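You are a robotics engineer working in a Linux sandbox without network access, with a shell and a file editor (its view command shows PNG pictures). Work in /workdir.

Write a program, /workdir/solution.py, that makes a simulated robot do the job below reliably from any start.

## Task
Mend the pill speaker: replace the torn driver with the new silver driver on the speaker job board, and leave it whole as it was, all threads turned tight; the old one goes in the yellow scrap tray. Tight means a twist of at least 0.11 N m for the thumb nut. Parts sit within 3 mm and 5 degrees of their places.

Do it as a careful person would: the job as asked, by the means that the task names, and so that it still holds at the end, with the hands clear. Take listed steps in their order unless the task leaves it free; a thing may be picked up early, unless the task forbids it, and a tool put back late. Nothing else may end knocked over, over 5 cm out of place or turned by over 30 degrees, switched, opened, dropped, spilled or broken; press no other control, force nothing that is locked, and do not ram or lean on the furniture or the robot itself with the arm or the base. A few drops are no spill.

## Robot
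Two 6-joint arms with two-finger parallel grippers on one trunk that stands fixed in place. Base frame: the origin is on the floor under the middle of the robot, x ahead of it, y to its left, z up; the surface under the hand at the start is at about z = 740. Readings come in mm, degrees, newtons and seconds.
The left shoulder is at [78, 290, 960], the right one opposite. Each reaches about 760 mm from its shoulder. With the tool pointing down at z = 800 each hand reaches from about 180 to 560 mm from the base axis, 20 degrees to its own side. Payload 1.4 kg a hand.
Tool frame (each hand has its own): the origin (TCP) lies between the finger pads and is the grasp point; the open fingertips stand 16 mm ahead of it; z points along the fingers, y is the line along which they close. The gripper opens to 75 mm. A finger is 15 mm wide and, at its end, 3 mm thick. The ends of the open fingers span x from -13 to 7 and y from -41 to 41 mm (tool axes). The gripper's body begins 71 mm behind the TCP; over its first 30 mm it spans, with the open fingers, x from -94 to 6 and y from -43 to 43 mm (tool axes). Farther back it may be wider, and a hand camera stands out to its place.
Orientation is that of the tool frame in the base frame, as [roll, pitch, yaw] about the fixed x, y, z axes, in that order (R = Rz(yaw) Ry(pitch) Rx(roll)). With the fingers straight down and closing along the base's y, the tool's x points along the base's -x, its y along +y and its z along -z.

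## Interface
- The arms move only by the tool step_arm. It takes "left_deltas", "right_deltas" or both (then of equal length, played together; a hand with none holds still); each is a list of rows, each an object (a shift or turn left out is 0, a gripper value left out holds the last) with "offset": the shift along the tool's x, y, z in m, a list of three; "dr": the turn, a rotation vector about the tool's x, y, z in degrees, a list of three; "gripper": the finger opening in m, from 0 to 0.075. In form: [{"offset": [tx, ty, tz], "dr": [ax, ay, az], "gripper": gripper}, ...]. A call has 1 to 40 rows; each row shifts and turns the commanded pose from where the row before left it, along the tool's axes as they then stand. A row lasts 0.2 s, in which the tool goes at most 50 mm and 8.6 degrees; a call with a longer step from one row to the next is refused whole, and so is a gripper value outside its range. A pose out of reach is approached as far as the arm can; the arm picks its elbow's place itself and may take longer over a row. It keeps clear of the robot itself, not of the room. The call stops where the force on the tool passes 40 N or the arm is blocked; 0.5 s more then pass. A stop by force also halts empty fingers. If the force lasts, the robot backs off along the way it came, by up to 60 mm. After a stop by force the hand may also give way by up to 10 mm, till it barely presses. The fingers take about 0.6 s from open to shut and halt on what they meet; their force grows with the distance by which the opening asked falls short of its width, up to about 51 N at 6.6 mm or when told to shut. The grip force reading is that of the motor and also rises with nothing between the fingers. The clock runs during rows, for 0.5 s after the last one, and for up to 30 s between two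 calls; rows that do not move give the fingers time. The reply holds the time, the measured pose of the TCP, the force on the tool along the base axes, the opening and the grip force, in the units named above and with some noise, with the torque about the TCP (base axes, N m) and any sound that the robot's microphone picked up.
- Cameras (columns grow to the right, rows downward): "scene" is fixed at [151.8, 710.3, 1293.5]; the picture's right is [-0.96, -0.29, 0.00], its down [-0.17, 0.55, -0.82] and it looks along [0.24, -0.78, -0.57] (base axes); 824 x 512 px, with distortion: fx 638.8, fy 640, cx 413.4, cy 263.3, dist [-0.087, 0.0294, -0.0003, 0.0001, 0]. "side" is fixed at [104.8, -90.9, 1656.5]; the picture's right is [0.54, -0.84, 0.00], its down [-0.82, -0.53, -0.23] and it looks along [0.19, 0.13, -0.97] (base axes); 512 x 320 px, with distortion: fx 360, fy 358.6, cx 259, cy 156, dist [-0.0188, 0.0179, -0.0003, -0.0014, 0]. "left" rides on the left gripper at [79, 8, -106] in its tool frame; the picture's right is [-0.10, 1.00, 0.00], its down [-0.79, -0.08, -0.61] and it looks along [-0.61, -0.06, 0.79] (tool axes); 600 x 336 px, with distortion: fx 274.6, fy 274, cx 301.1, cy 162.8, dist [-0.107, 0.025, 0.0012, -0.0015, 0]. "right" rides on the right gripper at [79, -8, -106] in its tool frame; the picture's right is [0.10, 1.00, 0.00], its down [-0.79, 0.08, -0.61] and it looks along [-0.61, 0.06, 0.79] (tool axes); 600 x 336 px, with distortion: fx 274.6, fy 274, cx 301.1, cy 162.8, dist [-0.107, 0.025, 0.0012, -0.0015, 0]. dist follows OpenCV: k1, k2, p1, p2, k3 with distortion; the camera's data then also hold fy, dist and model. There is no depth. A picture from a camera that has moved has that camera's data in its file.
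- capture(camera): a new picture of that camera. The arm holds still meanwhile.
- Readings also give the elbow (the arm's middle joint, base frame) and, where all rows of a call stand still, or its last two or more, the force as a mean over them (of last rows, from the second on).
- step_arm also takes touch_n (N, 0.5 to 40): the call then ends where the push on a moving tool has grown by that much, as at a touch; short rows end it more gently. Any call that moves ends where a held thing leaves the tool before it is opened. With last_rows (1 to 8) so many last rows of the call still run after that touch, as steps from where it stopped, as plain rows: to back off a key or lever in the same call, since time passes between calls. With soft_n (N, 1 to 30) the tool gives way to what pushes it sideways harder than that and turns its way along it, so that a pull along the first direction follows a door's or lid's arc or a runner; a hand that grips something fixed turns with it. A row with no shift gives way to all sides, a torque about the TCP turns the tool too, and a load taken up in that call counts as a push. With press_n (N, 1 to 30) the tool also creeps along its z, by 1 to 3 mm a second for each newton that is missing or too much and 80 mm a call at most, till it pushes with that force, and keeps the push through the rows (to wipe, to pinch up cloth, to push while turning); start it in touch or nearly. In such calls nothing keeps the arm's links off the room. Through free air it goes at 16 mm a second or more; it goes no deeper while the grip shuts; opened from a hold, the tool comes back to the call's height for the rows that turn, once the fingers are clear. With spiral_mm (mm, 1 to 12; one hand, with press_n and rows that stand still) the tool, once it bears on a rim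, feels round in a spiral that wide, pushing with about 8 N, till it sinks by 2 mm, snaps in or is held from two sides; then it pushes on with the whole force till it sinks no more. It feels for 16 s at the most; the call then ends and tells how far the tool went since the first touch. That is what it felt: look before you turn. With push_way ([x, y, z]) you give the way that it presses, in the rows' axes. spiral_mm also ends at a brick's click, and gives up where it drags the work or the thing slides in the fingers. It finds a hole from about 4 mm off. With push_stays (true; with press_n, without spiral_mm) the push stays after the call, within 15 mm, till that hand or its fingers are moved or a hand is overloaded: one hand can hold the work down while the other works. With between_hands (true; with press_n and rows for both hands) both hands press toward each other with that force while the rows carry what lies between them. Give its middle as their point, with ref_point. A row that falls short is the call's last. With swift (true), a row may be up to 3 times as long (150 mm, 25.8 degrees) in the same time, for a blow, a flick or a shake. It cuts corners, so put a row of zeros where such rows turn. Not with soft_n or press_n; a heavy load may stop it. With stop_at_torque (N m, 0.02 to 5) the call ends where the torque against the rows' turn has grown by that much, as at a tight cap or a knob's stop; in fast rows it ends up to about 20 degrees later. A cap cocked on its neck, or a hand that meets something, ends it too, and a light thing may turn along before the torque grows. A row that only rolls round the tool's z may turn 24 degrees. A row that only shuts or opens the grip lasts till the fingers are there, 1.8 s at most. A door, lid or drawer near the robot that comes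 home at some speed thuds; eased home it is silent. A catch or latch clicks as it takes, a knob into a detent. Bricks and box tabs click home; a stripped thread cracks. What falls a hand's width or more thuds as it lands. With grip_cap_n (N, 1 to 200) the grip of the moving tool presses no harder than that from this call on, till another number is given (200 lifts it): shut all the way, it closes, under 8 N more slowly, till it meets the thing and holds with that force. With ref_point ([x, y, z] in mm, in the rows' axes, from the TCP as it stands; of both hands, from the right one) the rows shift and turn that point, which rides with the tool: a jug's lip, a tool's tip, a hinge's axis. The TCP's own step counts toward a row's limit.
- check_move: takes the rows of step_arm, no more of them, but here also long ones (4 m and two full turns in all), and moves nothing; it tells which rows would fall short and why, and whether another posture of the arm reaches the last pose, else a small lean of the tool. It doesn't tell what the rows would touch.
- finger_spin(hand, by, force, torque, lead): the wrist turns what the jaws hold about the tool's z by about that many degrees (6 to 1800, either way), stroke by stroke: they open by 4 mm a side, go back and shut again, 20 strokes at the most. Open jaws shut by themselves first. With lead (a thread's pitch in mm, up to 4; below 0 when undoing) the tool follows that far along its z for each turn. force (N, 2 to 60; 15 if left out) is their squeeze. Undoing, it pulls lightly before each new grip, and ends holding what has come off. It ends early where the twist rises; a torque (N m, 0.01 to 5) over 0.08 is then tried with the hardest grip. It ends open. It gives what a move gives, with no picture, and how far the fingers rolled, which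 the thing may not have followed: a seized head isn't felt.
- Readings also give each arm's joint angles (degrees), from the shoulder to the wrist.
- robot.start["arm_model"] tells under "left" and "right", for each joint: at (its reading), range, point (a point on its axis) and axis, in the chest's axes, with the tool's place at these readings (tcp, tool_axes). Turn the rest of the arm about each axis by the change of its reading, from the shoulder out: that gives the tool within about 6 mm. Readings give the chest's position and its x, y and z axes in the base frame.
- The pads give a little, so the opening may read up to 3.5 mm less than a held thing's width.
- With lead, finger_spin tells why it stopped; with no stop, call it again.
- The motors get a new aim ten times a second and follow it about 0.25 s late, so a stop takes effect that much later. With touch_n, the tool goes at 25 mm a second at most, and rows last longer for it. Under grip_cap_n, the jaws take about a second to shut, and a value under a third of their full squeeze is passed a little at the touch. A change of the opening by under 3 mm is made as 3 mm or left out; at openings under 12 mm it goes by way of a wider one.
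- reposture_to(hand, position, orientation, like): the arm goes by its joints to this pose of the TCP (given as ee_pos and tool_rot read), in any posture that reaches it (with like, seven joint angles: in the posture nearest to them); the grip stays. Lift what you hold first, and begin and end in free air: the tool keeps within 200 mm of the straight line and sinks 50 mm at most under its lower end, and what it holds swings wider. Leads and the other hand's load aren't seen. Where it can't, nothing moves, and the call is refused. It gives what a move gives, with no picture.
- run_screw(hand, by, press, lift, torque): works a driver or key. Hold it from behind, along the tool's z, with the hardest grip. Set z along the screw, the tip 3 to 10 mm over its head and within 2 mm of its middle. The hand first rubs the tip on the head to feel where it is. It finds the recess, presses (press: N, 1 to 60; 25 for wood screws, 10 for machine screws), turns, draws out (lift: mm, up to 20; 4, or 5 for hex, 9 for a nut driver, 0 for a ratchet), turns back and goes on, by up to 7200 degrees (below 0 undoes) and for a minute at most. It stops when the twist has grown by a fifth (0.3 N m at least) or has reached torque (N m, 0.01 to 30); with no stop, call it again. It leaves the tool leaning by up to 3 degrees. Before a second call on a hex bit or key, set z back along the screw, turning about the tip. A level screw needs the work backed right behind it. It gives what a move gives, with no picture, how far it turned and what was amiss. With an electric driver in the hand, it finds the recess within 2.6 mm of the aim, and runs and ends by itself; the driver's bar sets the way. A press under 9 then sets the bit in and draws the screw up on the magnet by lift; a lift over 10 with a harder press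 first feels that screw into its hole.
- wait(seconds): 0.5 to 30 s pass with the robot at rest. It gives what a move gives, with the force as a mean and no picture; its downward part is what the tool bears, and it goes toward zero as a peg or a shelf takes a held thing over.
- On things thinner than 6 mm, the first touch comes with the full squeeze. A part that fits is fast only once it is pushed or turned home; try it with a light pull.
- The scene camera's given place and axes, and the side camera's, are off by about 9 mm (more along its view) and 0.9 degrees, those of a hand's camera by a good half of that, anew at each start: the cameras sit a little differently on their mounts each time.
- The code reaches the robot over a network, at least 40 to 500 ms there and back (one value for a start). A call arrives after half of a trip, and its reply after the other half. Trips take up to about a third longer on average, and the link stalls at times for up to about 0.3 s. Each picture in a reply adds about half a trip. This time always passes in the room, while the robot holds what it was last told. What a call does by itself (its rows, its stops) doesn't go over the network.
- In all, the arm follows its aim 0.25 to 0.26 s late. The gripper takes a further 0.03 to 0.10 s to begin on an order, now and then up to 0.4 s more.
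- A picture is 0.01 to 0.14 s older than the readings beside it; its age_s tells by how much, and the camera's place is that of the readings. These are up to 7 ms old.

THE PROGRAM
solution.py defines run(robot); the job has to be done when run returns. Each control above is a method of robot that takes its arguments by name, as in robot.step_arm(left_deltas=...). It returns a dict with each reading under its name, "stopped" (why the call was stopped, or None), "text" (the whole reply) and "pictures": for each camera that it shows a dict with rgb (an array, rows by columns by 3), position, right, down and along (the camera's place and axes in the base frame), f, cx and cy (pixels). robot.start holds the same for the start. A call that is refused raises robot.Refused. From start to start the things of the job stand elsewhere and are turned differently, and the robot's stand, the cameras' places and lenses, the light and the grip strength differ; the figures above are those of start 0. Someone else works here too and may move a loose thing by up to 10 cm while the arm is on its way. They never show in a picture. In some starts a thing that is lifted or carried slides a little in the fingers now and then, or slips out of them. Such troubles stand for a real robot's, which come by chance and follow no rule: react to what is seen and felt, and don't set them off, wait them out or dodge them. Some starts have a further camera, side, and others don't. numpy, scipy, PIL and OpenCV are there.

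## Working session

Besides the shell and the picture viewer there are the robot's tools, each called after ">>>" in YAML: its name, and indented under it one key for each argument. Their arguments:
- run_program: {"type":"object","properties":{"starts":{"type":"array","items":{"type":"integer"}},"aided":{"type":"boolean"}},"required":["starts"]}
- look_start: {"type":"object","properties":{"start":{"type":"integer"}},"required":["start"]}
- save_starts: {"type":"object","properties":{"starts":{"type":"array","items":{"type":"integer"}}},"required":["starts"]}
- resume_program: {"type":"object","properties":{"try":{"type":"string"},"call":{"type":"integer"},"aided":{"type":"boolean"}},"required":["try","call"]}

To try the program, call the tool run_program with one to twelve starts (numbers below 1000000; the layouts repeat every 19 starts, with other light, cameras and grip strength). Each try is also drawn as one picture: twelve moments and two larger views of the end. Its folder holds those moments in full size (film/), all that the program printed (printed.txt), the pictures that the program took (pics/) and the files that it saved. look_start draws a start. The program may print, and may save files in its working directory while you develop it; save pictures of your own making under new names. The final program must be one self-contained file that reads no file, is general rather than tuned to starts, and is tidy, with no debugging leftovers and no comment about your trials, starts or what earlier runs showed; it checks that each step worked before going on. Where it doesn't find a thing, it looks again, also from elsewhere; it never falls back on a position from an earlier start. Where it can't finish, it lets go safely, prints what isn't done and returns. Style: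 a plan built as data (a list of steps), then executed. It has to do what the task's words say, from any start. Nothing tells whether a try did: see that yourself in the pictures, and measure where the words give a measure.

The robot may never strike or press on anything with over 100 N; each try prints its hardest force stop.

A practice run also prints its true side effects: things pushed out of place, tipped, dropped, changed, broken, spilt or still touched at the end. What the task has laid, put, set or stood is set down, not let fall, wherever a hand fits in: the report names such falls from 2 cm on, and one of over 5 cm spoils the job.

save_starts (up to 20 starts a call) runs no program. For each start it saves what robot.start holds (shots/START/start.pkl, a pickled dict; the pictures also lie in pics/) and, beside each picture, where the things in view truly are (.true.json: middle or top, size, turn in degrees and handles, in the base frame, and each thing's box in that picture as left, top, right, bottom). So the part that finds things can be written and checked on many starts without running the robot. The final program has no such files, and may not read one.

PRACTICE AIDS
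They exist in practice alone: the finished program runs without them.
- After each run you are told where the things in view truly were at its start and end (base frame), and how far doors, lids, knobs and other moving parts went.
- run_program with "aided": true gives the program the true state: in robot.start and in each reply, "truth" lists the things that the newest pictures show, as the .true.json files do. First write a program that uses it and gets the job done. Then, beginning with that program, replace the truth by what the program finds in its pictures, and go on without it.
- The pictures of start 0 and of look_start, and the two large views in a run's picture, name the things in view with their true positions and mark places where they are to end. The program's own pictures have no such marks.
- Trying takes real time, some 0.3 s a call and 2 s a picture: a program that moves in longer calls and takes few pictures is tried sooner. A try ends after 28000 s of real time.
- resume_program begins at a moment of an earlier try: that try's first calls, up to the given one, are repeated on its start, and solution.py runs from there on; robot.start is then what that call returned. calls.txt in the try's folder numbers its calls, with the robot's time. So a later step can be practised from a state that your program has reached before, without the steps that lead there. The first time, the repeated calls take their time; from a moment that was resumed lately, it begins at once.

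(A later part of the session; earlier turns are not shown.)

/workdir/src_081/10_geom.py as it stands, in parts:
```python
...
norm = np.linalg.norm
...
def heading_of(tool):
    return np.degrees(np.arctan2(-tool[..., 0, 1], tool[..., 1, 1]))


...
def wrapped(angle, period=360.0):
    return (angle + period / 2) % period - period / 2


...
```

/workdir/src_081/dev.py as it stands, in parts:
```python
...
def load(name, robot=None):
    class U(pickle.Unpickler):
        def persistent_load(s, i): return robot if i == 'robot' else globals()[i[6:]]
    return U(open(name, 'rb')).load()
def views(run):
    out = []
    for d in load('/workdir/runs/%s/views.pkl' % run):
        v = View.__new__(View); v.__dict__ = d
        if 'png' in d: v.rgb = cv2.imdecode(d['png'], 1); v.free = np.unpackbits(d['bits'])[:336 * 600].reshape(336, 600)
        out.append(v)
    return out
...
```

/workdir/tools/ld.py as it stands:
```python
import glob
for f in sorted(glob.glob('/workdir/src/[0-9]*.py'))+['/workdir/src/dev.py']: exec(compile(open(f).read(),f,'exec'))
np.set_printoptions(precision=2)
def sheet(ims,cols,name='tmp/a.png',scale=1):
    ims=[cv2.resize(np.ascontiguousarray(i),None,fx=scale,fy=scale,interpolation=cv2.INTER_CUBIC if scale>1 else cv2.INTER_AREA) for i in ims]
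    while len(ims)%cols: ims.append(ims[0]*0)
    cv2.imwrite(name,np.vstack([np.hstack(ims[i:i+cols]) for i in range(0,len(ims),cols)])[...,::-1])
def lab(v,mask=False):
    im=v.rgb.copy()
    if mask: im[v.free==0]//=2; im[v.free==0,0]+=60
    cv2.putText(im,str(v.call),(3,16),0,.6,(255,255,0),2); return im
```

>>> resume_program:
  try: "081_start59"
  call: 366
  aided: true

```text
start 59: the program ran to its end; ended at 969 s after 66 calls; force stops 0; side effects: pill gasket is still touched; picture: runs/082_start59/film.png
truly, at the start (base frame, mm): pill speaker housing middle [447.0, 82.0, 776.0], turned -104.0 degrees; silver driver middle [299.0, 217.0, 762.0], turned -39.0 degrees; pill speaker grille middle [447.0, 82.0, 790.0], turned -104.0 degrees; yellow scrap tray top [454.0, -115.0, 753.0], turned -135.0 degrees; parts rest middle [264.0, 46.0, 756.0], turned -92.0 degrees; speaker job board middle [359.0, 43.0, 744.0], turned -92.0 degrees; scrap tray middle [454.0, -115.0, 759.0], turned 45.0 degrees; solder reel middle [231.0, -340.0, 754.0], turned -85.0 degrees; blue cloth middle [647.0, 384.0, 762.0], its own corners [[666.0, 322.0, 741.0], [586.0, 292.0, 758.0], [618.0, 447.0, 741.0], [788.0, 339.0, 760.0]], 19% lying open; speaker leaflet middle [677.0, 7.0, 873.0], turned -92.0 degrees; solder reel middle [231.0, -426.0, 754.0], turned -94.0 degrees
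truly, at the end (base frame, mm): pill speaker housing middle [395.0, 116.0, 776.0], turned -89.0 degrees; silver driver middle [394.0, 164.0, 775.0], turned -180.0 degrees; silver driver middle [396.0, 68.0, 775.0], turned -89.0 degrees; driver gasket middle [394.0, 117.0, 813.0], turned -89.0 degrees; clamp plate middle [473.0, 95.0, 755.0], turned -92.0 degrees; thumb nut middle [364.0, -46.0, 754.0], turned -171.0 degrees; thumb nut middle [474.0, 246.0, 754.0], turned -101.0 degrees; pill speaker grille middle [393.0, 323.0, 768.0], turned -1.0 degrees; torn driver middle [456.0, -125.0, 766.0], turned -75.0 degrees; yellow scrap tray top [454.0, -115.0, 753.0], turned -135.0 degrees; speaker job board middle [359.0, 43.0, 744.0], turned -92.0 degrees; parts rest middle [264.0, 46.0, 756.0], turned -92.0 degrees; solder reel middle [231.0, -340.0, 754.0], turned -85.0 degrees; solder reel middle [231.0, -426.0, 754.0], turned -94.0 degrees; scrap tray middle [454.0, -115.0, 759.0], turned 45.0 degrees; flux tin middle [231.0, -510.0, 755.0], turned -90.0 degrees
woke 081_start59 366 0.3
0 2 est [-0.7 -0.7 -0.1] T [ 0.  0. 33.  0.  1.] h 16.9 9.9 2.2 lean 0.5
1 2 est [ 0.6  0.1 -0.3] T [ 0. -0. 32.  0.  1.] h 17.9 9.8 2.3 lean 0.6
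2 2 est [-1.   0.  -0.1] T [ 0.  0. 34.  0.  1.] h 16.1 7.5 2.1 lean 0.4
3 2 est [ 0.2  0.2 -0.1] T [ 1.  0. 32.  1.  1.] h 18.6 10.8 2.7 lean 0.8
```

>>> resume_program:
  try: "081_start73"
  call: 334
  aided: true

```text
start 73: the program ran to its end; ended at 827 s after 72 calls; force stops 0; side effects: pill gasket is still touched; picture: runs/083_start73/film.png
truly, at the start (base frame, mm): pill speaker housing middle [273.0, 263.0, 776.0], turned -83.0 degrees; silver driver middle [367.0, 139.0, 762.0], turned -5.0 degrees; pill speaker grille middle [273.0, 263.0, 790.0], turned -83.0 degrees; yellow scrap tray top [412.0, -80.0, 753.0], turned 53.0 degrees; parts rest middle [246.0, 87.0, 756.0], turned -89.0 degrees; speaker job board middle [341.0, 88.0, 744.0], turned -89.0 degrees; scrap tray middle [412.0, -80.0, 759.0], turned -127.0 degrees; solder reel middle [231.0, -290.0, 754.0], turned -85.0 degrees; blue cloth middle [647.0, 434.0, 762.0], its own corners [[666.0, 372.0, 741.0], [586.0, 341.0, 758.0], [618.0, 497.0, 741.0], [788.0, 389.0, 760.0]], 19% lying open; speaker leaflet middle [653.0, 75.0, 873.0], turned -90.0 degrees
truly, at the end (base frame, mm): pill speaker housing middle [441.0, 158.0, 776.0], turned -86.0 degrees; silver driver middle [438.0, 205.0, 775.0], turned -87.0 degrees; silver driver middle [444.0, 110.0, 775.0], turned -86.0 degrees; driver gasket middle [442.0, 158.0, 813.0], turned -86.0 degrees; clamp plate middle [342.0, 294.0, 755.0], turned -89.0 degrees; thumb nut middle [455.0, 335.0, 754.0], turned 37.0 degrees; thumb nut middle [413.0, 370.0, 754.0], turned 40.0 degrees; pill speaker grille middle [258.0, -103.0, 768.0], turned -119.0 degrees; torn driver middle [415.0, -75.0, 766.0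], turned 53.0 degrees; yellow scrap tray top [412.0, -80.0, 753.0], turned 53.0 degrees; speaker job board middle [341.0, 88.0, 744.0], turned -89.0 degrees; solder reel middle [231.0, -290.0, 754.0], turned -85.0 degrees; solder reel middle [231.0, -376.0, 754.0], turned -94.0 degrees; speaker leaflet middle [653.0, 75.0, 873.0], turned -90.0 degrees; parts rest middle [246.0, 87.0, 756.0], turned -89.0 degrees; flux tin middle [231.0, -460.0, 755.0], turned -90.0 degrees
woke 081_start73 334 0.6
0 2 est [ 1.9  1.4 -0.2] T [ 3.  -0.2 32.   0.   0. ] h 19.0 10.5 2.1 lean 0.5
1 2 est [ 1.1 -0.   0. ] T [ 0.9 -1.1 34.   1.   0. ] h 18.8 10.5 1.3 lean 0.3
2 2 est [1.2 0.1 0.1] T [ 2.  -0.1 35.   0.   1. ] h 18.4 10.7 0.9 lean 0.3
3 2 est [ 0.9 -0.2  0.1] T [ 0.9 -1.1 36.   0.   0. ] h 18.8 11.8 1.9 lean 1.0
```

```bash
cd /workdir; sed -n '255,345p' runs/081_start66/log.txt | cut -c1-250
```

```text
      c515 l first nut  [438.2 323.6 749. ] -0.3 d [ 1.9 -1.2 -0.1  0.  -0.   0. ] ag 1.00
      c518 l first nut  [438.3 323.4 749. ] -0.3 d [ 0.1 -0.2 -0.   0.  -0.  -0. ] ag 1.00
      c521 l first nut (held)  [438.3 323.8 748.9] -0.3 d [-0. -0.  0.  0.  0.  0.] ag 0.92
  insert c522 t1034 left [92.8  0.  48. ] 9
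      c524 l first nut (held)  [440.8 170.9 821. ] 77.5 d [ 0.   0.1 -0.5 -0.   0.   0. ] ag 1.00
      c524 l speaker  [405.   60.  749.8] 69.2 d [ 0.9  0.7  0.8  0.2 -0.1  0.2] ag 0.68
      c530 l first nut (held)  [438.1 146.5 809.2] 78.0 d [ 0.   0.  -0.3 -0.   0.  -0. ] ag 0.92
      c534 wiggle h 2.9 3.5 3.4
      c537 l first nut (held)  [443.5 172.8 822.3] 77.8 d [-0.1  0.1  0.2 -0.  -0.   0. ] ag 0.92
      c537 l speaker  [405.   60.9 750. ] 69.0 d [ 0.   0.8  1.   0.2 -0.1 -0.2] ag 0.60
      c540 l first nut (held)  [438.7 147.3 808.9] 77.8 d [ 0.2 -0.  -0.3 -0.   0.   0. ] ag 0.92
      c544 l first nut  [437.4 146.5 799.8] 69.0 d [-0.8 -0.9 -0.   0.   0.   0. ] ag 0.91
      c547 l first nut  [436.6 146.6 799.3] 69.0 d [-0.8  0.1 -0.   0.   0.   0. ] ag 0.80
      c550 l first nut  [436.1 146.9 798.8] 69.0 d [-0.5  0.3 -0.   0.   0.   0. ] ag 0.83
      c553 l first nut  [436.6 147.4 798.4] 69.0 d [0.5 0.5 0.  0.  0.  0. ] ag 0.80
      c556 l first nut  [435.4 146.8 797.9] 69.0 d [-1.2 -0.7 -0.   0.   0.   0. ] ag 0.91
      c559 l first nut  [435.6 147.  797.4] 69.0 d [0.2 0.3 0.  0.  0.  0. ] ag 0.87
   ! 560 step_arm stopped in row 11 (left hand): the held thing left the tool; the commanded pose is now the measured one ['stopped in row 11 (left hand): the held thing left the tool; the commanded pose is now the measured one']
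   TROUBLE the left arm stopped in row 11 (left hand): the held thing left the tool  @ put_in:2012/screw:1929/stroke:1838/send:2184/send:665
  regroup c560 t1128
  search c564 t1132 torn driver
    -> True cpu 1.3 [267.4 -40.4 749.8] -58
  search c567 t1139 grille
      c570 l grille  [317.6 215.9 749.1] 89.0 d [ 0.7  1.3  0.1  0.5  0.2 -0.2] ag 0.00
    -> True cpu 0.2 [317.6 215.9 749.1] 89
  search c570 t1146 speaker
    -> True cpu 0.6 [408.9  56.7 750.2] 65
  survey c572 t1148
  reallot c593 t1177
    -> 20 cpu 0.0
  screw c593 t1177 first nut
      c596 l speaker  [410.4  58.2 750. ] 64.5 d [ 1.5  1.4  1.   0.1 -0.2 -0. ] ag 0.51
      c598 l first nut  [450.1 141.3 797.1] 64.5 d [-0.1 -0.6 -0.   0.   0.   0. ] ag 0.88
      c602 l first nut  [454.  140.1 796.6] 64.5 d [ 3.9 -1.2  0.   0.   0.   0. ] ag 0.90
      c605 l first nut  [455.4 140.7 796.1] 64.5 d [1.4 0.6 0.  0.  0.  0. ] ag 0.72
   ! 607 step_arm stopped in row 7 (left hand): the torque grew by the amount asked; the commanded pose is now the measured one ['stopped in row 7 (left hand): the torque grew by the amount asked; the commanded pose is now the measured one']
      c618 l first nut  [455.7 140.9 795.7] 64.5 d [0.3 0.2 0.  0.  0.  0. ] ag 0.81
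   ! 620 step_arm stopped in row 4 (left hand): the torque grew by the amount asked; the commanded pose is now the measured one ['stopped in row 4 (left hand): the torque grew by the amount asked; the commanded pose is now the measured one']
      c631 l first nut  [457.7 141.  795.4] 64.5 d [2. 0. 0. 0. 0. 0.] ag 0.81
   ! 633 step_arm stopped in row 4 (left hand): the torque grew by the amount asked; the commanded pose is now the measured one ['stopped in row 4 (left hand): the torque grew by the amount asked; the commanded pose is now the measured one']
      c644 l first nut  [460.8 139.4 795.4] 64.5 d [ 3.1 -1.6  0.   0.   0.   0. ] ag 0.79
   ! 646 step_arm stopped in row 5 (left hand): the torque grew by the amount asked; the commanded pose is now the measured one ['stopped in row 5 (left hand): the torque grew by the amount asked; the commanded pose is now the measured one']
      c657 l first nut  [460.5 139.3 795.4] 64.5 d [-0.3 -0.  -0.   0.   0.   0. ] ag 0.85
   ! 659 step_arm stopped in row 7 (left hand): the torque grew by the amount asked; the commanded pose is now the measured one ['stopped in row 7 (left hand): the torque grew by the amount asked; the commanded pose is now the measured one']
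      c670 l first nut  [461.2 139.8 795.4] 64.5 d [0.7 0.5 0.  0.  0.  0. ] ag 0.83
   ! 672 step_arm stopped in row 4 (left hand): the torque grew by the amount asked; the commanded pose is now the measured one ['stopped in row 4 (left hand): the torque grew by the amount asked; the commanded pose is now the measured one']
      c683 l first nut  [461.8 139.8 795.4] 64.5 d [ 0.6 -0.1  0.   0.   0.   0. ] ag 0.91
   ! 685 step_arm stopped in row 4 (left hand): the torque grew by the amount asked; the commanded pose is now the measured one ['stopped in row 4 (left hand): the torque grew by the amount asked; the commanded pose is now the measured one']
      c696 l first nut  [463.2 139.2 795.4] 64.5 d [ 1.4 -0.5  0.   0.   0.   0. ] ag 0.93
   ! 698 step_arm stopped in row 4 (left hand): the torque grew by the amount asked; the commanded pose is now the measured one ['stopped in row 4 (left hand): the torque grew by the amount asked; the commanded pose is now the measured one']
      c709 l first nut  [464.9 138.9 795.4] 64.5 d [ 1.8 -0.4  0.   0.   0.   0. ] ag 0.89
   ! 711 step_arm stopped in row 6 (left hand): the torque grew by the amount asked; the commanded pose is now the measured one ['stopped in row 6 (left hand): the torque grew by the amount asked; the commanded pose is now the measured one']
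      c722 l first nut  [465.3 139.  795.4] 64.5 d [0.4 0.2 0.  0.  0.  0. ] ag 0.87
   ! 724 step_arm stopped in row 7 (left hand): the torque grew by the amount asked; the commanded pose is now the measured one ['stopped in row 7 (left hand): the torque grew by the amount asked; the commanded pose is now the measured one']
      c735 l first nut  [464.7 139.6 795.4] 64.5 d [-0.6  0.6 -0.   0.   0.   0. ] ag 0.83
   ! 737 step_arm stopped in row 4 (left hand): the torque grew by the amount asked; the commanded pose is now the measured one ['stopped in row 4 (left hand): the torque grew by the amount asked; the commanded pose is now the measured one']
      c748 l first nut  [465.  139.4 795.4] 64.5 d [ 0.4 -0.3  0.   0.   0.   0. ] ag 0.87
   ! 750 step_arm stopped in row 9 (left hand): the torque grew by the amount asked; the commanded pose is now the measured one ['stopped in row 9 (left hand): the torque grew by the amount asked; the commanded pose is now the measured one']
      c761 l first nut  [468.2 139.8 795.4] 64.5 d [3.2 0.5 0.  0.  0.  0. ] ag 0.87
   ! 763 step_arm stopped in row 4 (left hand): the torque grew by the amount asked; the commanded pose is now the measured one ['stopped in row 4 (left hand): the torque grew by the amount asked; the commanded pose is now the measured one']
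      c774 l first nut  [468.4 139.1 795.4] 64.5 d [ 0.2 -0.7 -0.   0.   0.   0. ] ag 0.83
   ! 776 step_arm stopped in row 4 (left hand): the torque grew by the amount asked; the commanded pose is now the measured one ['stopped in row 4 (left hand): the torque grew by the amount asked; the commanded pose is now the measured one']
      c787 l first nut  [473.4 137.9 795.4] 64.5 d [ 5.  -1.2  0.   0.   0.   0. ] ag 0.85
   ! 789 step_arm stopped in row 5 (left hand): the torque grew by the amount asked; the commanded pose is now the measured one ['stopped in row 5 (left hand): the torque grew by the amount asked; the commanded pose is now the measured one']
      c800 l first nut  [474.2 138.4 795.4] 64.5 d [0.8 0.6 0.  0.  0.  0. ] ag 0.87
   ! 802 step_arm stopped in row 7 (left hand): the torque grew by the amount asked; the commanded pose is now the measured one ['stopped in row 7 (left hand): the torque grew by the amount asked; the commanded pose is now the measured one']
      c813 l first nut  [477.9 139.2 795.4] 64.5 d [3.7 0.8 0.  0.  0.  0. ] ag 0.87
   ! 815 step_arm stopped in row 4 (left hand): the torque grew by the amount asked; the commanded pose is now the measured one ['stopped in row 4 (left hand): the torque grew by the amount asked; the commanded pose is now the measured one']
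      c826 l first nut  [478.  138.1 795.4] 64.5 d [ 0.1 -1.1 -0.   0.   0.   0. ] ag 0.76
   ! 828 step_arm stopped in row 4 (left hand): the torque grew by the amount asked; the commanded pose is now the measured one ['stopped in row 4 (left hand): the torque grew by the amount asked; the commanded pose is now the measured one']
      c839 l first nut  [481.5 137.  795.4] 64.5 d [ 3.6 -1.1  0.   0.   0.   0. ] ag 0.81
   TROUBLE the first nut doesn't get tight  @ _run_code:88/<module>:75/put_in:2012/screw:1937
  regroup c839 t1529
  search c843 t1533 torn driver
    -> True cpu 1.2 [262.6 -40.5 749.9] -54
  search c846 t1540 grille
      c849 l grille  [311.2 246.2 749.2] 85.2 d [-6.4 30.3  0.2  0.5  0.1 -3.8] ag 0.00
      c851 l grille  [310.1 244.6 749.5] 85.1 d [-7.5 28.7  0.5  0.   0.3 -4. ] ag 0.00
    -> True cpu 0.3 [310.1 244.6 749.5] 85
  search c851 t1550 speaker
    -> True cpu 1.6 [391.8 115.7 749.4] 11
  survey c857 t1562
  choose_place c878 t1593
    -> [391.8 115.7] 11 worker left holder None cpu 0.3
  reallot c878 t1593
    -> 20 cpu 0.0
  screw c878 t1593 first nut
      c881 l speaker  [390.7 115.6 750.3] 11.1 d [-1.  -0.2  1.3 -0.1 -0.1 -0.1] ag 0.61
      c883 l first nut  [482.  136.4 795.5] 11.1 d [ 0.3  2.9 -0.   0.   0.   0. ] ag 0.90
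   ! 886 step_arm stopped in row 4 (left hand): the torque grew by the amount asked; the commanded pose is now the measured one ['stopped in row 4 (left hand): the torque grew by the amount asked; the commanded pose is now the measured one']
      c897 l first nut  [482.3 136.3 795.5] 11.1 d [ 0.3 -0.2  0.   0.   0.   0. ] ag 0.78
```

```bash
cd /workdir && cat > tools/t59.py <<'E'
exec(open('tools/ld.py').read())
np.set_printoptions(precision=2,suppress=True,linewidth=220)
for d in sorted(glob.glob('runs/%s*'%sys.argv[1])):
    M=load(d+'/moves.pkl'); out=[]; cur=None; idle=[]
    for m in M:
        w=m['who']
        if w.endswith('tighten'):
            if cur is None: cur=[]; out.append((m['call'],np.median(idle[-9:]+[.1]),cur,m))
            cur.append(m['M'][2])
        else:
            cur=None
            if w.endswith('screw/stroke') and 'swift' in m['o']: idle.append(m['M'][2])
    print(d[5:],len(out))
    for c,i,t,m in (out if len(out)<7 else out[:4]+out[-4:]): print('   ',c,'idle %.2f'%i,np.array(t[:-1]),'w %.1f f %.0f'%(m['w'],m['f']))
E
python tools/t59.py 081; sed -n '345,420p' runs/081_start66/log.txt | grep -v '  ! ' | cut -c1-200 | head -50
```

```text
081_start57 15
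    453 idle 0.07 [0.16 0.13 0.22 0.12 0.19 0.19 0.18 0.14] w 18.7 f 31
    466 idle 0.07 [0.22 0.16 0.15 0.17 0.18 0.17 0.18 0.18] w 18.3 f 38
    479 idle 0.07 [0.18 0.14 0.15 0.15 0.14 0.11 0.13 0.16] w 18.3 f 36
    492 idle 0.07 [0.22 0.16 0.19 0.22 0.23 0.23 0.25 0.26] w 18.7 f 35
    675 idle 0.06 [0.2  0.17 0.18 0.17 0.14 0.14 0.12 0.09] w 19.9 f 37
    688 idle 0.06 [0.26 0.16 0.22 0.22 0.23 0.22 0.18 0.23] w 19.9 f 40
    701 idle 0.06 [0.26 0.19 0.27 0.24 0.27 0.28 0.24 0.23] w 19.9 f 40
    714 idle 0.06 [0.36] w 19.5 f 36
081_start58 7
    487 idle 0.07 [0.22 0.32] w 19.4 f 39
    548 idle 0.07 [0.2  0.23 0.23 0.28] w 19.4 f 39
    566 idle 0.07 [ 0.11  0.06  0.08  0.08  0.04 -0.01 -0.01  0.01] w 19.6 f 38
    579 idle 0.07 [ 0.16  0.1   0.08  0.14  0.03  0.04 -0.01 -0.04] w 19.7 f 39
    579 idle 0.07 [ 0.16  0.1   0.08  0.14  0.03  0.04 -0.01 -0.04] w 19.7 f 39
    592 idle 0.07 [0.25 0.2  0.2  0.22 0.22 0.28 0.2  0.23] w 18.5 f 33
    605 idle 0.07 [0.3  0.23 0.24 0.25 0.24 0.23 0.23 0.26] w 19.8 f 40
    618 idle 0.07 [0.37] w 19.4 f 39
081_start59 4
    504 idle 0.06 [ 0.13  0.08  0.11  0.08  0.06  0.03 -0.02 -0.03] w 20.0 f 34
    517 idle 0.06 [0.24 0.24 0.23 0.25 0.25 0.23 0.26 0.27] w 18.6 f 34
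    581 idle 0.06 [0.21 0.26 0.26 0.24 0.29] w 18.6 f 38
    600 idle 0.06 [0.26 0.29 0.32] w 18.6 f 31
081_start60 4
    609 idle 0.08 [0.2  0.22 0.23 0.23 0.26 0.27 0.24 0.22] w 19.8 f 36
    622 idle 0.08 [0.33] w 19.8 f 36
    677 idle 0.08 [0.24 0.24 0.26 0.3 ] w 18.6 f 35
    695 idle 0.08 [0.31] w 19.8 f 36
081_start62 4
    460 idle 0.07 [0.22 0.22 0.22 0.29] w 18.7 f 38
    524 idle 0.08 [0.23 0.24 0.21 0.16 0.18 0.15 0.16 0.08] w 19.9 f 34
    537 idle 0.08 [0.23 0.3 ] w 18.5 f 33
    553 idle 0.08 [0.25 0.32] w 19.7 f 37
081_start63 3
    474 idle 0.10 [0.28 0.26 0.26 0.31] w 19.7 f 33
    536 idle 0.10 [0.31] w 18.7 f 30
    553 idle 0.10 [0.43] w 18.9 f 33
081_start65 3
    481 idle 0.06 [0.27] w 18.9 f 36
    542 idle 0.07 [0.28] w 18.6 f 31
    557 idle 0.07 [0.26 0.27 0.3  0.28 0.3  0.35] w 18.6 f 31
081_start66 25
    476 idle 0.08 [0.13 0.17 0.16 0.18 0.17 0.17 0.14 0.13] w 19.9 f 36
    489 idle 0.08 [0.2  0.2  0.19 0.22 0.24 0.24 0.24 0.2 ] w 19.5 f 36
    502 idle 0.08 [0.25 0.28 0.23 0.27 0.33] w 18.7 f 30
    608 idle 0.08 [0.26 0.29 0.3  0.26 0.29 0.2  0.23 0.28] w 18.3 f 41
    887 idle 0.08 [0.23 0.21 0.26 0.23 0.28 0.3  0.27 0.24] w 18.3 f 35
    900 idle 0.08 [0.26 0.29 0.28 0.3  0.28 0.24 0.32] w 18.7 f 32
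    921 idle 0.08 [0.22 0.21 0.24 0.24 0.24 0.18 0.24 0.18] w 18.3 f 36
    934 idle 0.08 [0.22 0.2  0.25 0.23 0.26 0.33] w 18.3 f 33
081_start67 0
081_start69 0
081_start70 3
    530 idle 0.08 [0.25 0.3 ] w 18.6 f 35
    587 idle 0.06 [0.25 0.25 0.27] w 18.6 f 36
    604 idle 0.06 [0.2  0.28 0.34] w 18.6 f 32
081_start73 10
    465 idle 0.08 [0.15 0.1  0.12 0.15 0.15 0.17 0.15 0.16] w 18.5 f 34
    478 idle 0.08 [0.08 0.12 0.13 0.15 0.13 0.14 0.17 0.16] w 19.9 f 36
    491 idle 0.08 [0.12 0.1  0.08 0.07 0.08 0.13 0.11 0.08] w 18.5 f 35
    504 idle 0.08 [ 0.04  0.   -0.02 -0.02  0.01  0.04  0.05  0.06] w 19.4 f 34
    543 idle 0.08 [0.34] w 19.4 f 35
    601 idle 0.08 [0.2  0.15 0.08 0.06 0.   0.01 0.11 0.18] w 19.7 f 36
    614 idle 0.08 [0.28 0.26 0.29] w 18.5 f 35
    631 idle 0.08 [0.41] w 19.2 f 34
      c897 l first nut  [482.3 136.3 795.5] 11.1 d [ 0.3 -0.2  0.   0.   0.   0. ] ag 0.78
  search c910 t1641 speaker
    -> True cpu 0.5 [389.8 123.4 749.8] 6
    T: housing [391.0, 123.0, 776.0] -174.0 0; silv [439.0, 128.0, 774.0] 6.0 0; silv [343.0, 118.0, 775.0] -174.0 0; gasket [390.0, 122.0, 789.0] -174.0 1; plate [391.0, 122.0, 797.0] -174.0 1; nut [
==== s16 call 913 t 1647 cpu 63
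# see that the second thumb nut is still tight
  reallot c913 t1647
    -> 20 cpu 0.0
  screw c913 t1647 second nut
      c915 l speaker  [387.3 123.  750.9] 5.8 d [-2.5 -0.4  1.9  0.   0.  -0.7] ag 0.48
      c917 l second nut  [296.4 112.8 795.9] 5.8 d [ 1.4 -0.9 -0.   0.   0.   0. ] ag 0.93
      c931 l second nut  [296.  112.6 795.9] 5.8 d [-0.3 -0.2 -0.   0.   0.   0. ] ag 0.87
  search c943 t1690 speaker
    -> True cpu 0.5 [389.1 123.6 749.6] 6
    T: housing [391.0, 123.0, 776.0] -174.0 0; silv [439.0, 128.0, 774.0] 6.0 0; silv [343.0, 118.0, 775.0] -174.0 0; gasket [390.0, 122.0, 789.0] -174.0 1; plate [390.0, 122.0, 797.0] -174.0 1; nut [
==== s17 call 946 t 1695 cpu 64
# press the grille on
  reallot c946 t1695
    -> 20 cpu 0.0
  fit c946 t1695 grille
  pick c946 t1695 grille left ease 20
      c948 l grille  [310.3 260.1 748.6] 84.6 d [ 0.2 15.5 -0.9  0.1 -0.1 -0.5] ag 0.00
      c950 l grille  [310.4 260.7 748.7] 84.5 d [ 0.1  0.6  0.1  0.1 -0.1 -0. ] ag 0.00
      c952 l grille  [310.5 260.1 748.9] 84.4 d [ 0.1 -0.6  0.1 -0.  -0.1 -0.1] ag 0.00
      c955 l grille (held)  [310.  260.8 748.6] 84.4 d [ 0.1  0.  -0.   0.3 -0.  -0.2] ag 0.00
  insert c956 t1711 left [ 0.  0. 22.] 0
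      c958 l grille (held)  [391.8 185.7 824.2] 6.3 d [-0.2  0.1 -0.   0.2 -0.1  0.1] ag 0.00
      c958 l speaker  [388.8 123.5 749.5] 5.7 d [-0.3 -0.1  0.5 -0.2  0.1 -0.4] ag 0.71
      c963 l grille (held)  [388.9 123.5 799.5] 5.7 d [-0.  0.  0. -0.  0.  0.] ag 0.00
    T: housing [391.0, 123.0, 776.0] -174.0 0; silv [439.0, 128.0, 774.0] 6.0 0; silv [342.0, 119.0, 775.0] -174.0 0; gasket [390.0, 123.0, 789.0] -174.0 1; plate [390.0, 122.0, 797.0] -174.0 1; nut [
  press_home c973 t1742
      c975 l speaker  [389.5 124.3 748.2] 5.8 d [ 0.6  0.8 -0.8 -0.1  0.2  0.2] ag 0.00
    T: housing [391.0, 123.0, 776.0] -174.0 0; silv [439.0, 128.0, 774.0] 6.0 0; silv [342.0, 119.0, 775.0] -174.0 0; gasket [390.0, 123.0, 789.0] -174.0 1; plate [390.0, 122.0, 797.0] -174.0 1; nut [
==== s18 call 975 t 1744 cpu 66
# stand the speaker where it was
  pick c975 t1744 speaker right ease 13
      c979 r speaker  [388.2 124.6 749.8] 5.9 d [-1.3  0.3  0.8  0.1  0.2  0. ] ag 0.00
      c982 r speaker  [388.4 124.2 749.7] 5.8 d [ 0.2 -0.4  0.7  0.   0.2 -0.1] ag 0.00
  put c986 t1763 right [417.5  61.  749. ] 82
      c994 r speaker  [415.5  62.  749.8] 82.5 d [ 1.1  2.   0.8 -0.1 -0.1  0.2] ag 0.00
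    T: housing [416.0, 61.0, 776.0] -98.0 0; silv [423.0, 108.0, 774.0] 82.0 0; grille [416.0, 61.0, 790.0] -98.0 0; torn [264.0, -39.0, 766.0] 126.0 0
==== s19 call 994 t 1776 cpu 66
# take the hands clear
==== end call 995 t 1781 cpu 67
```

```bash
cd /workdir && cat > tools/t60.py <<'E'
exec(open('tools/ld.py').read())
np.set_printoptions(precision=2,suppress=True,linewidth=220)
for pat in sys.argv[1:]:
  for d in sorted(glob.glob('runs/%s*'%pat)):
    M=load(d+'/moves.pkl'); V=load(d+'/views.pkl'); print(d)
    for a,b in zip(V,V[1:]):
        ms=[m for m in M if a['call']<m['call']<b['call']]
        t=[m['M'][2] for m in ms if m['who'].endswith('tighten')][:-1]
        s=[m for m in ms if 'stop_at_torque' in m['o']]
        if not s: continue
        def rel(v):
            h=[x for x in v['truth'] if 'housing' in x['name']]; n=sorted([x for x in v['truth'] if 'nut' in x['name']],key=lambda x:norm(x['centre'][:2]-s[0]['pose'][:2,3]))
            return (np.array([h[0]['yaw'],n[0]['yaw']-h[0]['yaw']]),n[0]['centre'][2]) if h and n else (np.zeros(2)*np.nan,0)
        dd=wrapped(rel(b)[0]-rel(a)[0])
        print('  ',s[0]['call'],'hand %4.0f'%wrapped(heading_of(s[0]['pose'])-heading_of(a['tool'])),'housing %3.0f nut %4.0f z %d'%(*dd,rel(b)[1]),'stop' if s[0]['stop'] else '    ','%.2f'%s[0]['M'][2],np.array(t))
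E
python tools/t60.py 081_start57 081_start58 081_start59 081_start73 081_start66
```

```text
runs/081_start57
   452 hand -177 housing   0 nut -167 z 799 stop -0.13 [0.16 0.13 0.22 0.12 0.19 0.19 0.18 0.14]
   465 hand   -7 housing   0 nut   -3 z 799 stop -0.25 [0.22 0.16 0.15 0.17 0.18 0.17 0.18 0.18]
   478 hand  -12 housing   0 nut   -3 z 799 stop -0.25 [0.18 0.14 0.15 0.15 0.14 0.11 0.13 0.16]
   491 hand  -16 housing   0 nut  -16 z 799 stop -0.08 [0.22 0.16 0.19 0.22 0.23 0.23 0.25 0.26]
   504 hand   -3 housing  -1 nut   -5 z 799 stop -0.22 [0.26 0.26 0.21 0.21 0.25 0.23 0.26 0.25]
   517 hand   -3 housing  -4 nut   -2 z 799 stop -0.05 [0.31]
   607 hand   -2 housing  -3 nut   -2 z 801 stop -0.08 [0.35]
   622 hand   -6 housing   0 nut   -8 z 799 stop -0.14 [0.25 0.23 0.27 0.25 0.26 0.25 0.28 0.27]
   635 hand  -17 housing   0 nut   -8 z 799 stop -0.15 [0.23 0.25 0.24 0.27 0.29 0.23 0.25 0.23]
   648 hand   -4 housing  -1 nut    0 z 799 stop -0.32 [0.2  0.2  0.19 0.16 0.15 0.16 0.17 0.16]
   661 hand   -3 housing   0 nut   -1 z 799 stop -0.25 [0.2  0.21 0.19 0.18 0.14 0.15 0.14 0.11]
   674 hand   -3 housing   0 nut    0 z 799 stop -0.29 [0.2  0.17 0.18 0.17 0.14 0.14 0.12 0.09]
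   687 hand   -3 housing   0 nut   -4 z 799 stop -0.30 [0.26 0.16 0.22 0.22 0.23 0.22 0.18 0.23]
   700 hand   -3 housing  -1 nut   -3 z 799 stop -0.20 [0.26 0.19 0.27 0.24 0.27 0.28 0.24 0.23]
   713 hand   -2 housing   0 nut   -1 z 799 stop -0.13 [0.36]
runs/081_start58
   482 hand  178 housing   0 nut  179 z 799      0.09 []
   486 hand -161 housing   1 nut -166 z 799 stop -0.08 [0.22 0.32]
   543 hand  178 housing   0 nut  175 z 799      0.06 []
   547 hand  -86 housing  -1 nut  -90 z 799 stop -0.13 [0.2  0.23 0.23 0.28]
   565 hand   -2 housing   0 nut    3 z 799 stop -0.24 [ 0.11  0.06  0.08  0.08  0.04 -0.01 -0.01  0.01]
   578 hand   -3 housing   0 nut    1 z 799 stop -0.23 [ 0.16  0.1   0.08  0.14  0.03  0.04 -0.01 -0.04]
   591 hand  -25 housing   0 nut   -6 z 799 stop -0.30 [0.25 0.2  0.2  0.22 0.22 0.28 0.2  0.23]
   604 hand   -5 housing  -1 nut   -4 z 799 stop -0.27 [0.3  0.23 0.24 0.25 0.24 0.23 0.23 0.26]
   617 hand   -2 housing   0 nut   -4 z 799 stop -0.11 [0.37]
runs/081_start59
   499 hand  177 housing   1 nut  177 z 799      0.05 []
   503 hand -116 housing   1 nut -116 z 799 stop -0.17 [ 0.13  0.08  0.11  0.08  0.06  0.03 -0.02 -0.03]
   516 hand   -5 housing  -1 nut   -2 z 799 stop -0.20 [0.24 0.24 0.23 0.25 0.25 0.23 0.26 0.27]
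   576 hand  177 housing   0 nut -179 z 799      0.07 []
   580 hand  -94 housing   0 nut  -96 z 799 stop -0.18 [0.21 0.26 0.26 0.24 0.29]
   599 hand   -6 housing   0 nut   -1 z 799 stop -0.24 [0.26 0.29 0.32]
runs/081_start73
   460 hand  178 housing   1 nut  177 z 799      0.07 []
   464 hand  -49 housing  -1 nut  -67 z 799 stop -0.10 [0.15 0.1  0.12 0.15 0.15 0.17 0.15 0.16]
   477 hand  -17 housing  -1 nut  -27 z 799 stop -0.15 [0.08 0.12 0.13 0.15 0.13 0.14 0.17 0.16]
   490 hand   -5 housing  -2 nut  -11 z 799 stop -0.26 [0.12 0.1  0.08 0.07 0.08 0.13 0.11 0.08]
   503 hand   -5 housing   0 nut   -1 z 799 stop -0.34 [ 0.04  0.   -0.02 -0.02  0.01  0.04  0.05  0.06]
   516 hand  -53 housing  -1 nut  -53 z 799 stop -0.16 [0.14 0.1  0.07 0.03 0.05 0.05 0.17 0.19]
   529 hand   -3 housing   0 nut   -8 z 799 stop -0.22 [0.24 0.21 0.26 0.26 0.25 0.25 0.23 0.28]
   542 hand   -3 housing  -1 nut   -4 z 799 stop -0.09 [0.34]
   596 hand  178 housing   1 nut  176 z 799      0.06 []
   600 hand  -70 housing   0 nut  -69 z 799 stop -0.23 [0.2  0.15 0.08 0.06 0.   0.01 0.11 0.18]
   613 hand   -6 housing   0 nut   -8 z 799 stop -0.23 [0.28 0.26 0.29]
   630 hand   -2 housing   0 nut   -5 z 799 stop -0.07 [0.41]
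runs/081_start66
   471 hand  178 housing   0 nut  177 z 799      0.06 []
   475 hand  -41 housing   0 nut  -54 z 799 stop -0.13 [0.13 0.17 0.16 0.18 0.17 0.17 0.14 0.13]
   488 hand   -8 housing  -5 nut  -18 z 799 stop -0.09 [0.2  0.2  0.19 0.22 0.24 0.24 0.24 0.2 ]
   501 hand  -13 housing   0 nut   -9 z 799 stop -0.10 [0.25 0.28 0.23 0.27 0.33]
   607 hand  -19 housing   0 nut   -8 z 801 stop -0.16 [0.26 0.29 0.3  0.26 0.29 0.2  0.23 0.28]
   620 hand   -2 housing  -1 nut   -7 z 801 stop -0.18 [0.21 0.23 0.18 0.21 0.21 0.21 0.13 0.12]
   633 hand   -1 housing  -1 nut  -15 z 801 stop -0.05 [0.29 0.26 0.23 0.24 0.16 0.18 0.17 0.2 ]
   646 hand   -8 housing  -1 nut   -8 z 801 stop -0.13 [0.2  0.2  0.23 0.26 0.23 0.26 0.27 0.26]
   659 hand  -18 housing  -1 nut   -9 z 801 stop -0.23 [0.19 0.11 0.06 0.1  0.11 0.11 0.1  0.11]
   672 hand   -2 housing  -1 nut   -3 z 801 stop -0.19 [0.24 0.21 0.22 0.25 0.13 0.19 0.15 0.14]
   685 hand   -2 housing  -3 nut   -7 z 801 stop -0.13 [0.29 0.22 0.18 0.23 0.2  0.07 0.14 0.12]
   698 hand   -1 housing  -1 nut  -12 z 801 stop -0.07 [0.29 0.27 0.31 0.33 0.29 0.31 0.29 0.32]
   711 hand   -9 housing   0 nut   -6 z 801 stop -0.17 [0.27 0.19 0.24 0.28 0.24 0.25 0.22 0.23]
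   724 hand  -16 housing  -1 nut   -5 z 801 stop -0.17 [0.24 0.28 0.24 0.22 0.18 0.23 0.27 0.23]
   737 hand   -3 housing   0 nut    0 z 801 stop -0.29 [0.12 0.07 0.05 0.08 0.1  0.07 0.06 0.05]
   750 hand  -24 housing  -6 nut   -3 z 801 stop -0.12 [0.32 0.2  0.29 0.34 0.27 0.27 0.24 0.27]
   763 hand   -1 housing  -1 nut   -8 z 801 stop -0.16 [0.23 0.23 0.26 0.24 0.25 0.09 0.09 0.09]
   776 hand   -1 housing  -8 nut   -7 z 801 stop -0.04 [0.34 0.33 0.38 0.34 0.25 0.27 0.26 0.2 ]
   789 hand   -8 housing  -5 nut   -4 z 801 stop -0.14 [0.29 0.31 0.27 0.25 0.28 0.25 0.26 0.2 ]
   802 hand  -18 housing  -9 nut   -3 z 801 stop -0.21 [0.26 0.29 0.2  0.21 0.15 0.16 0.13 0.23]
   815 hand   -2 housing  -2 nut   -4 z 801 stop -0.15 [0.27 0.26 0.25 0.26 0.22 0.25 0.23 0.23]
   828 hand   -1 housing -11 nut   -4 z 801 stop -0.10 [0.31 0.26 0.23 0.21 0.22 0.25 0.29 0.24]
   886 hand   -4 housing  -1 nut   -4 z 801 stop -0.24 [0.23 0.21 0.26 0.23 0.28 0.3  0.27 0.24]
   899 hand  -12 housing  -4 nut   -4 z 801 stop -0.14 [0.26 0.29 0.28 0.3  0.28 0.24 0.32]
   920 hand   -3 housing   0 nut   -7 z 799 stop -0.25 [0.22 0.21 0.24 0.24 0.24 0.18 0.24 0.18]
   933 hand  -11 housing   0 nut   -3 z 799 stop -0.28 [0.22 0.2  0.25 0.23 0.26 0.33]
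```

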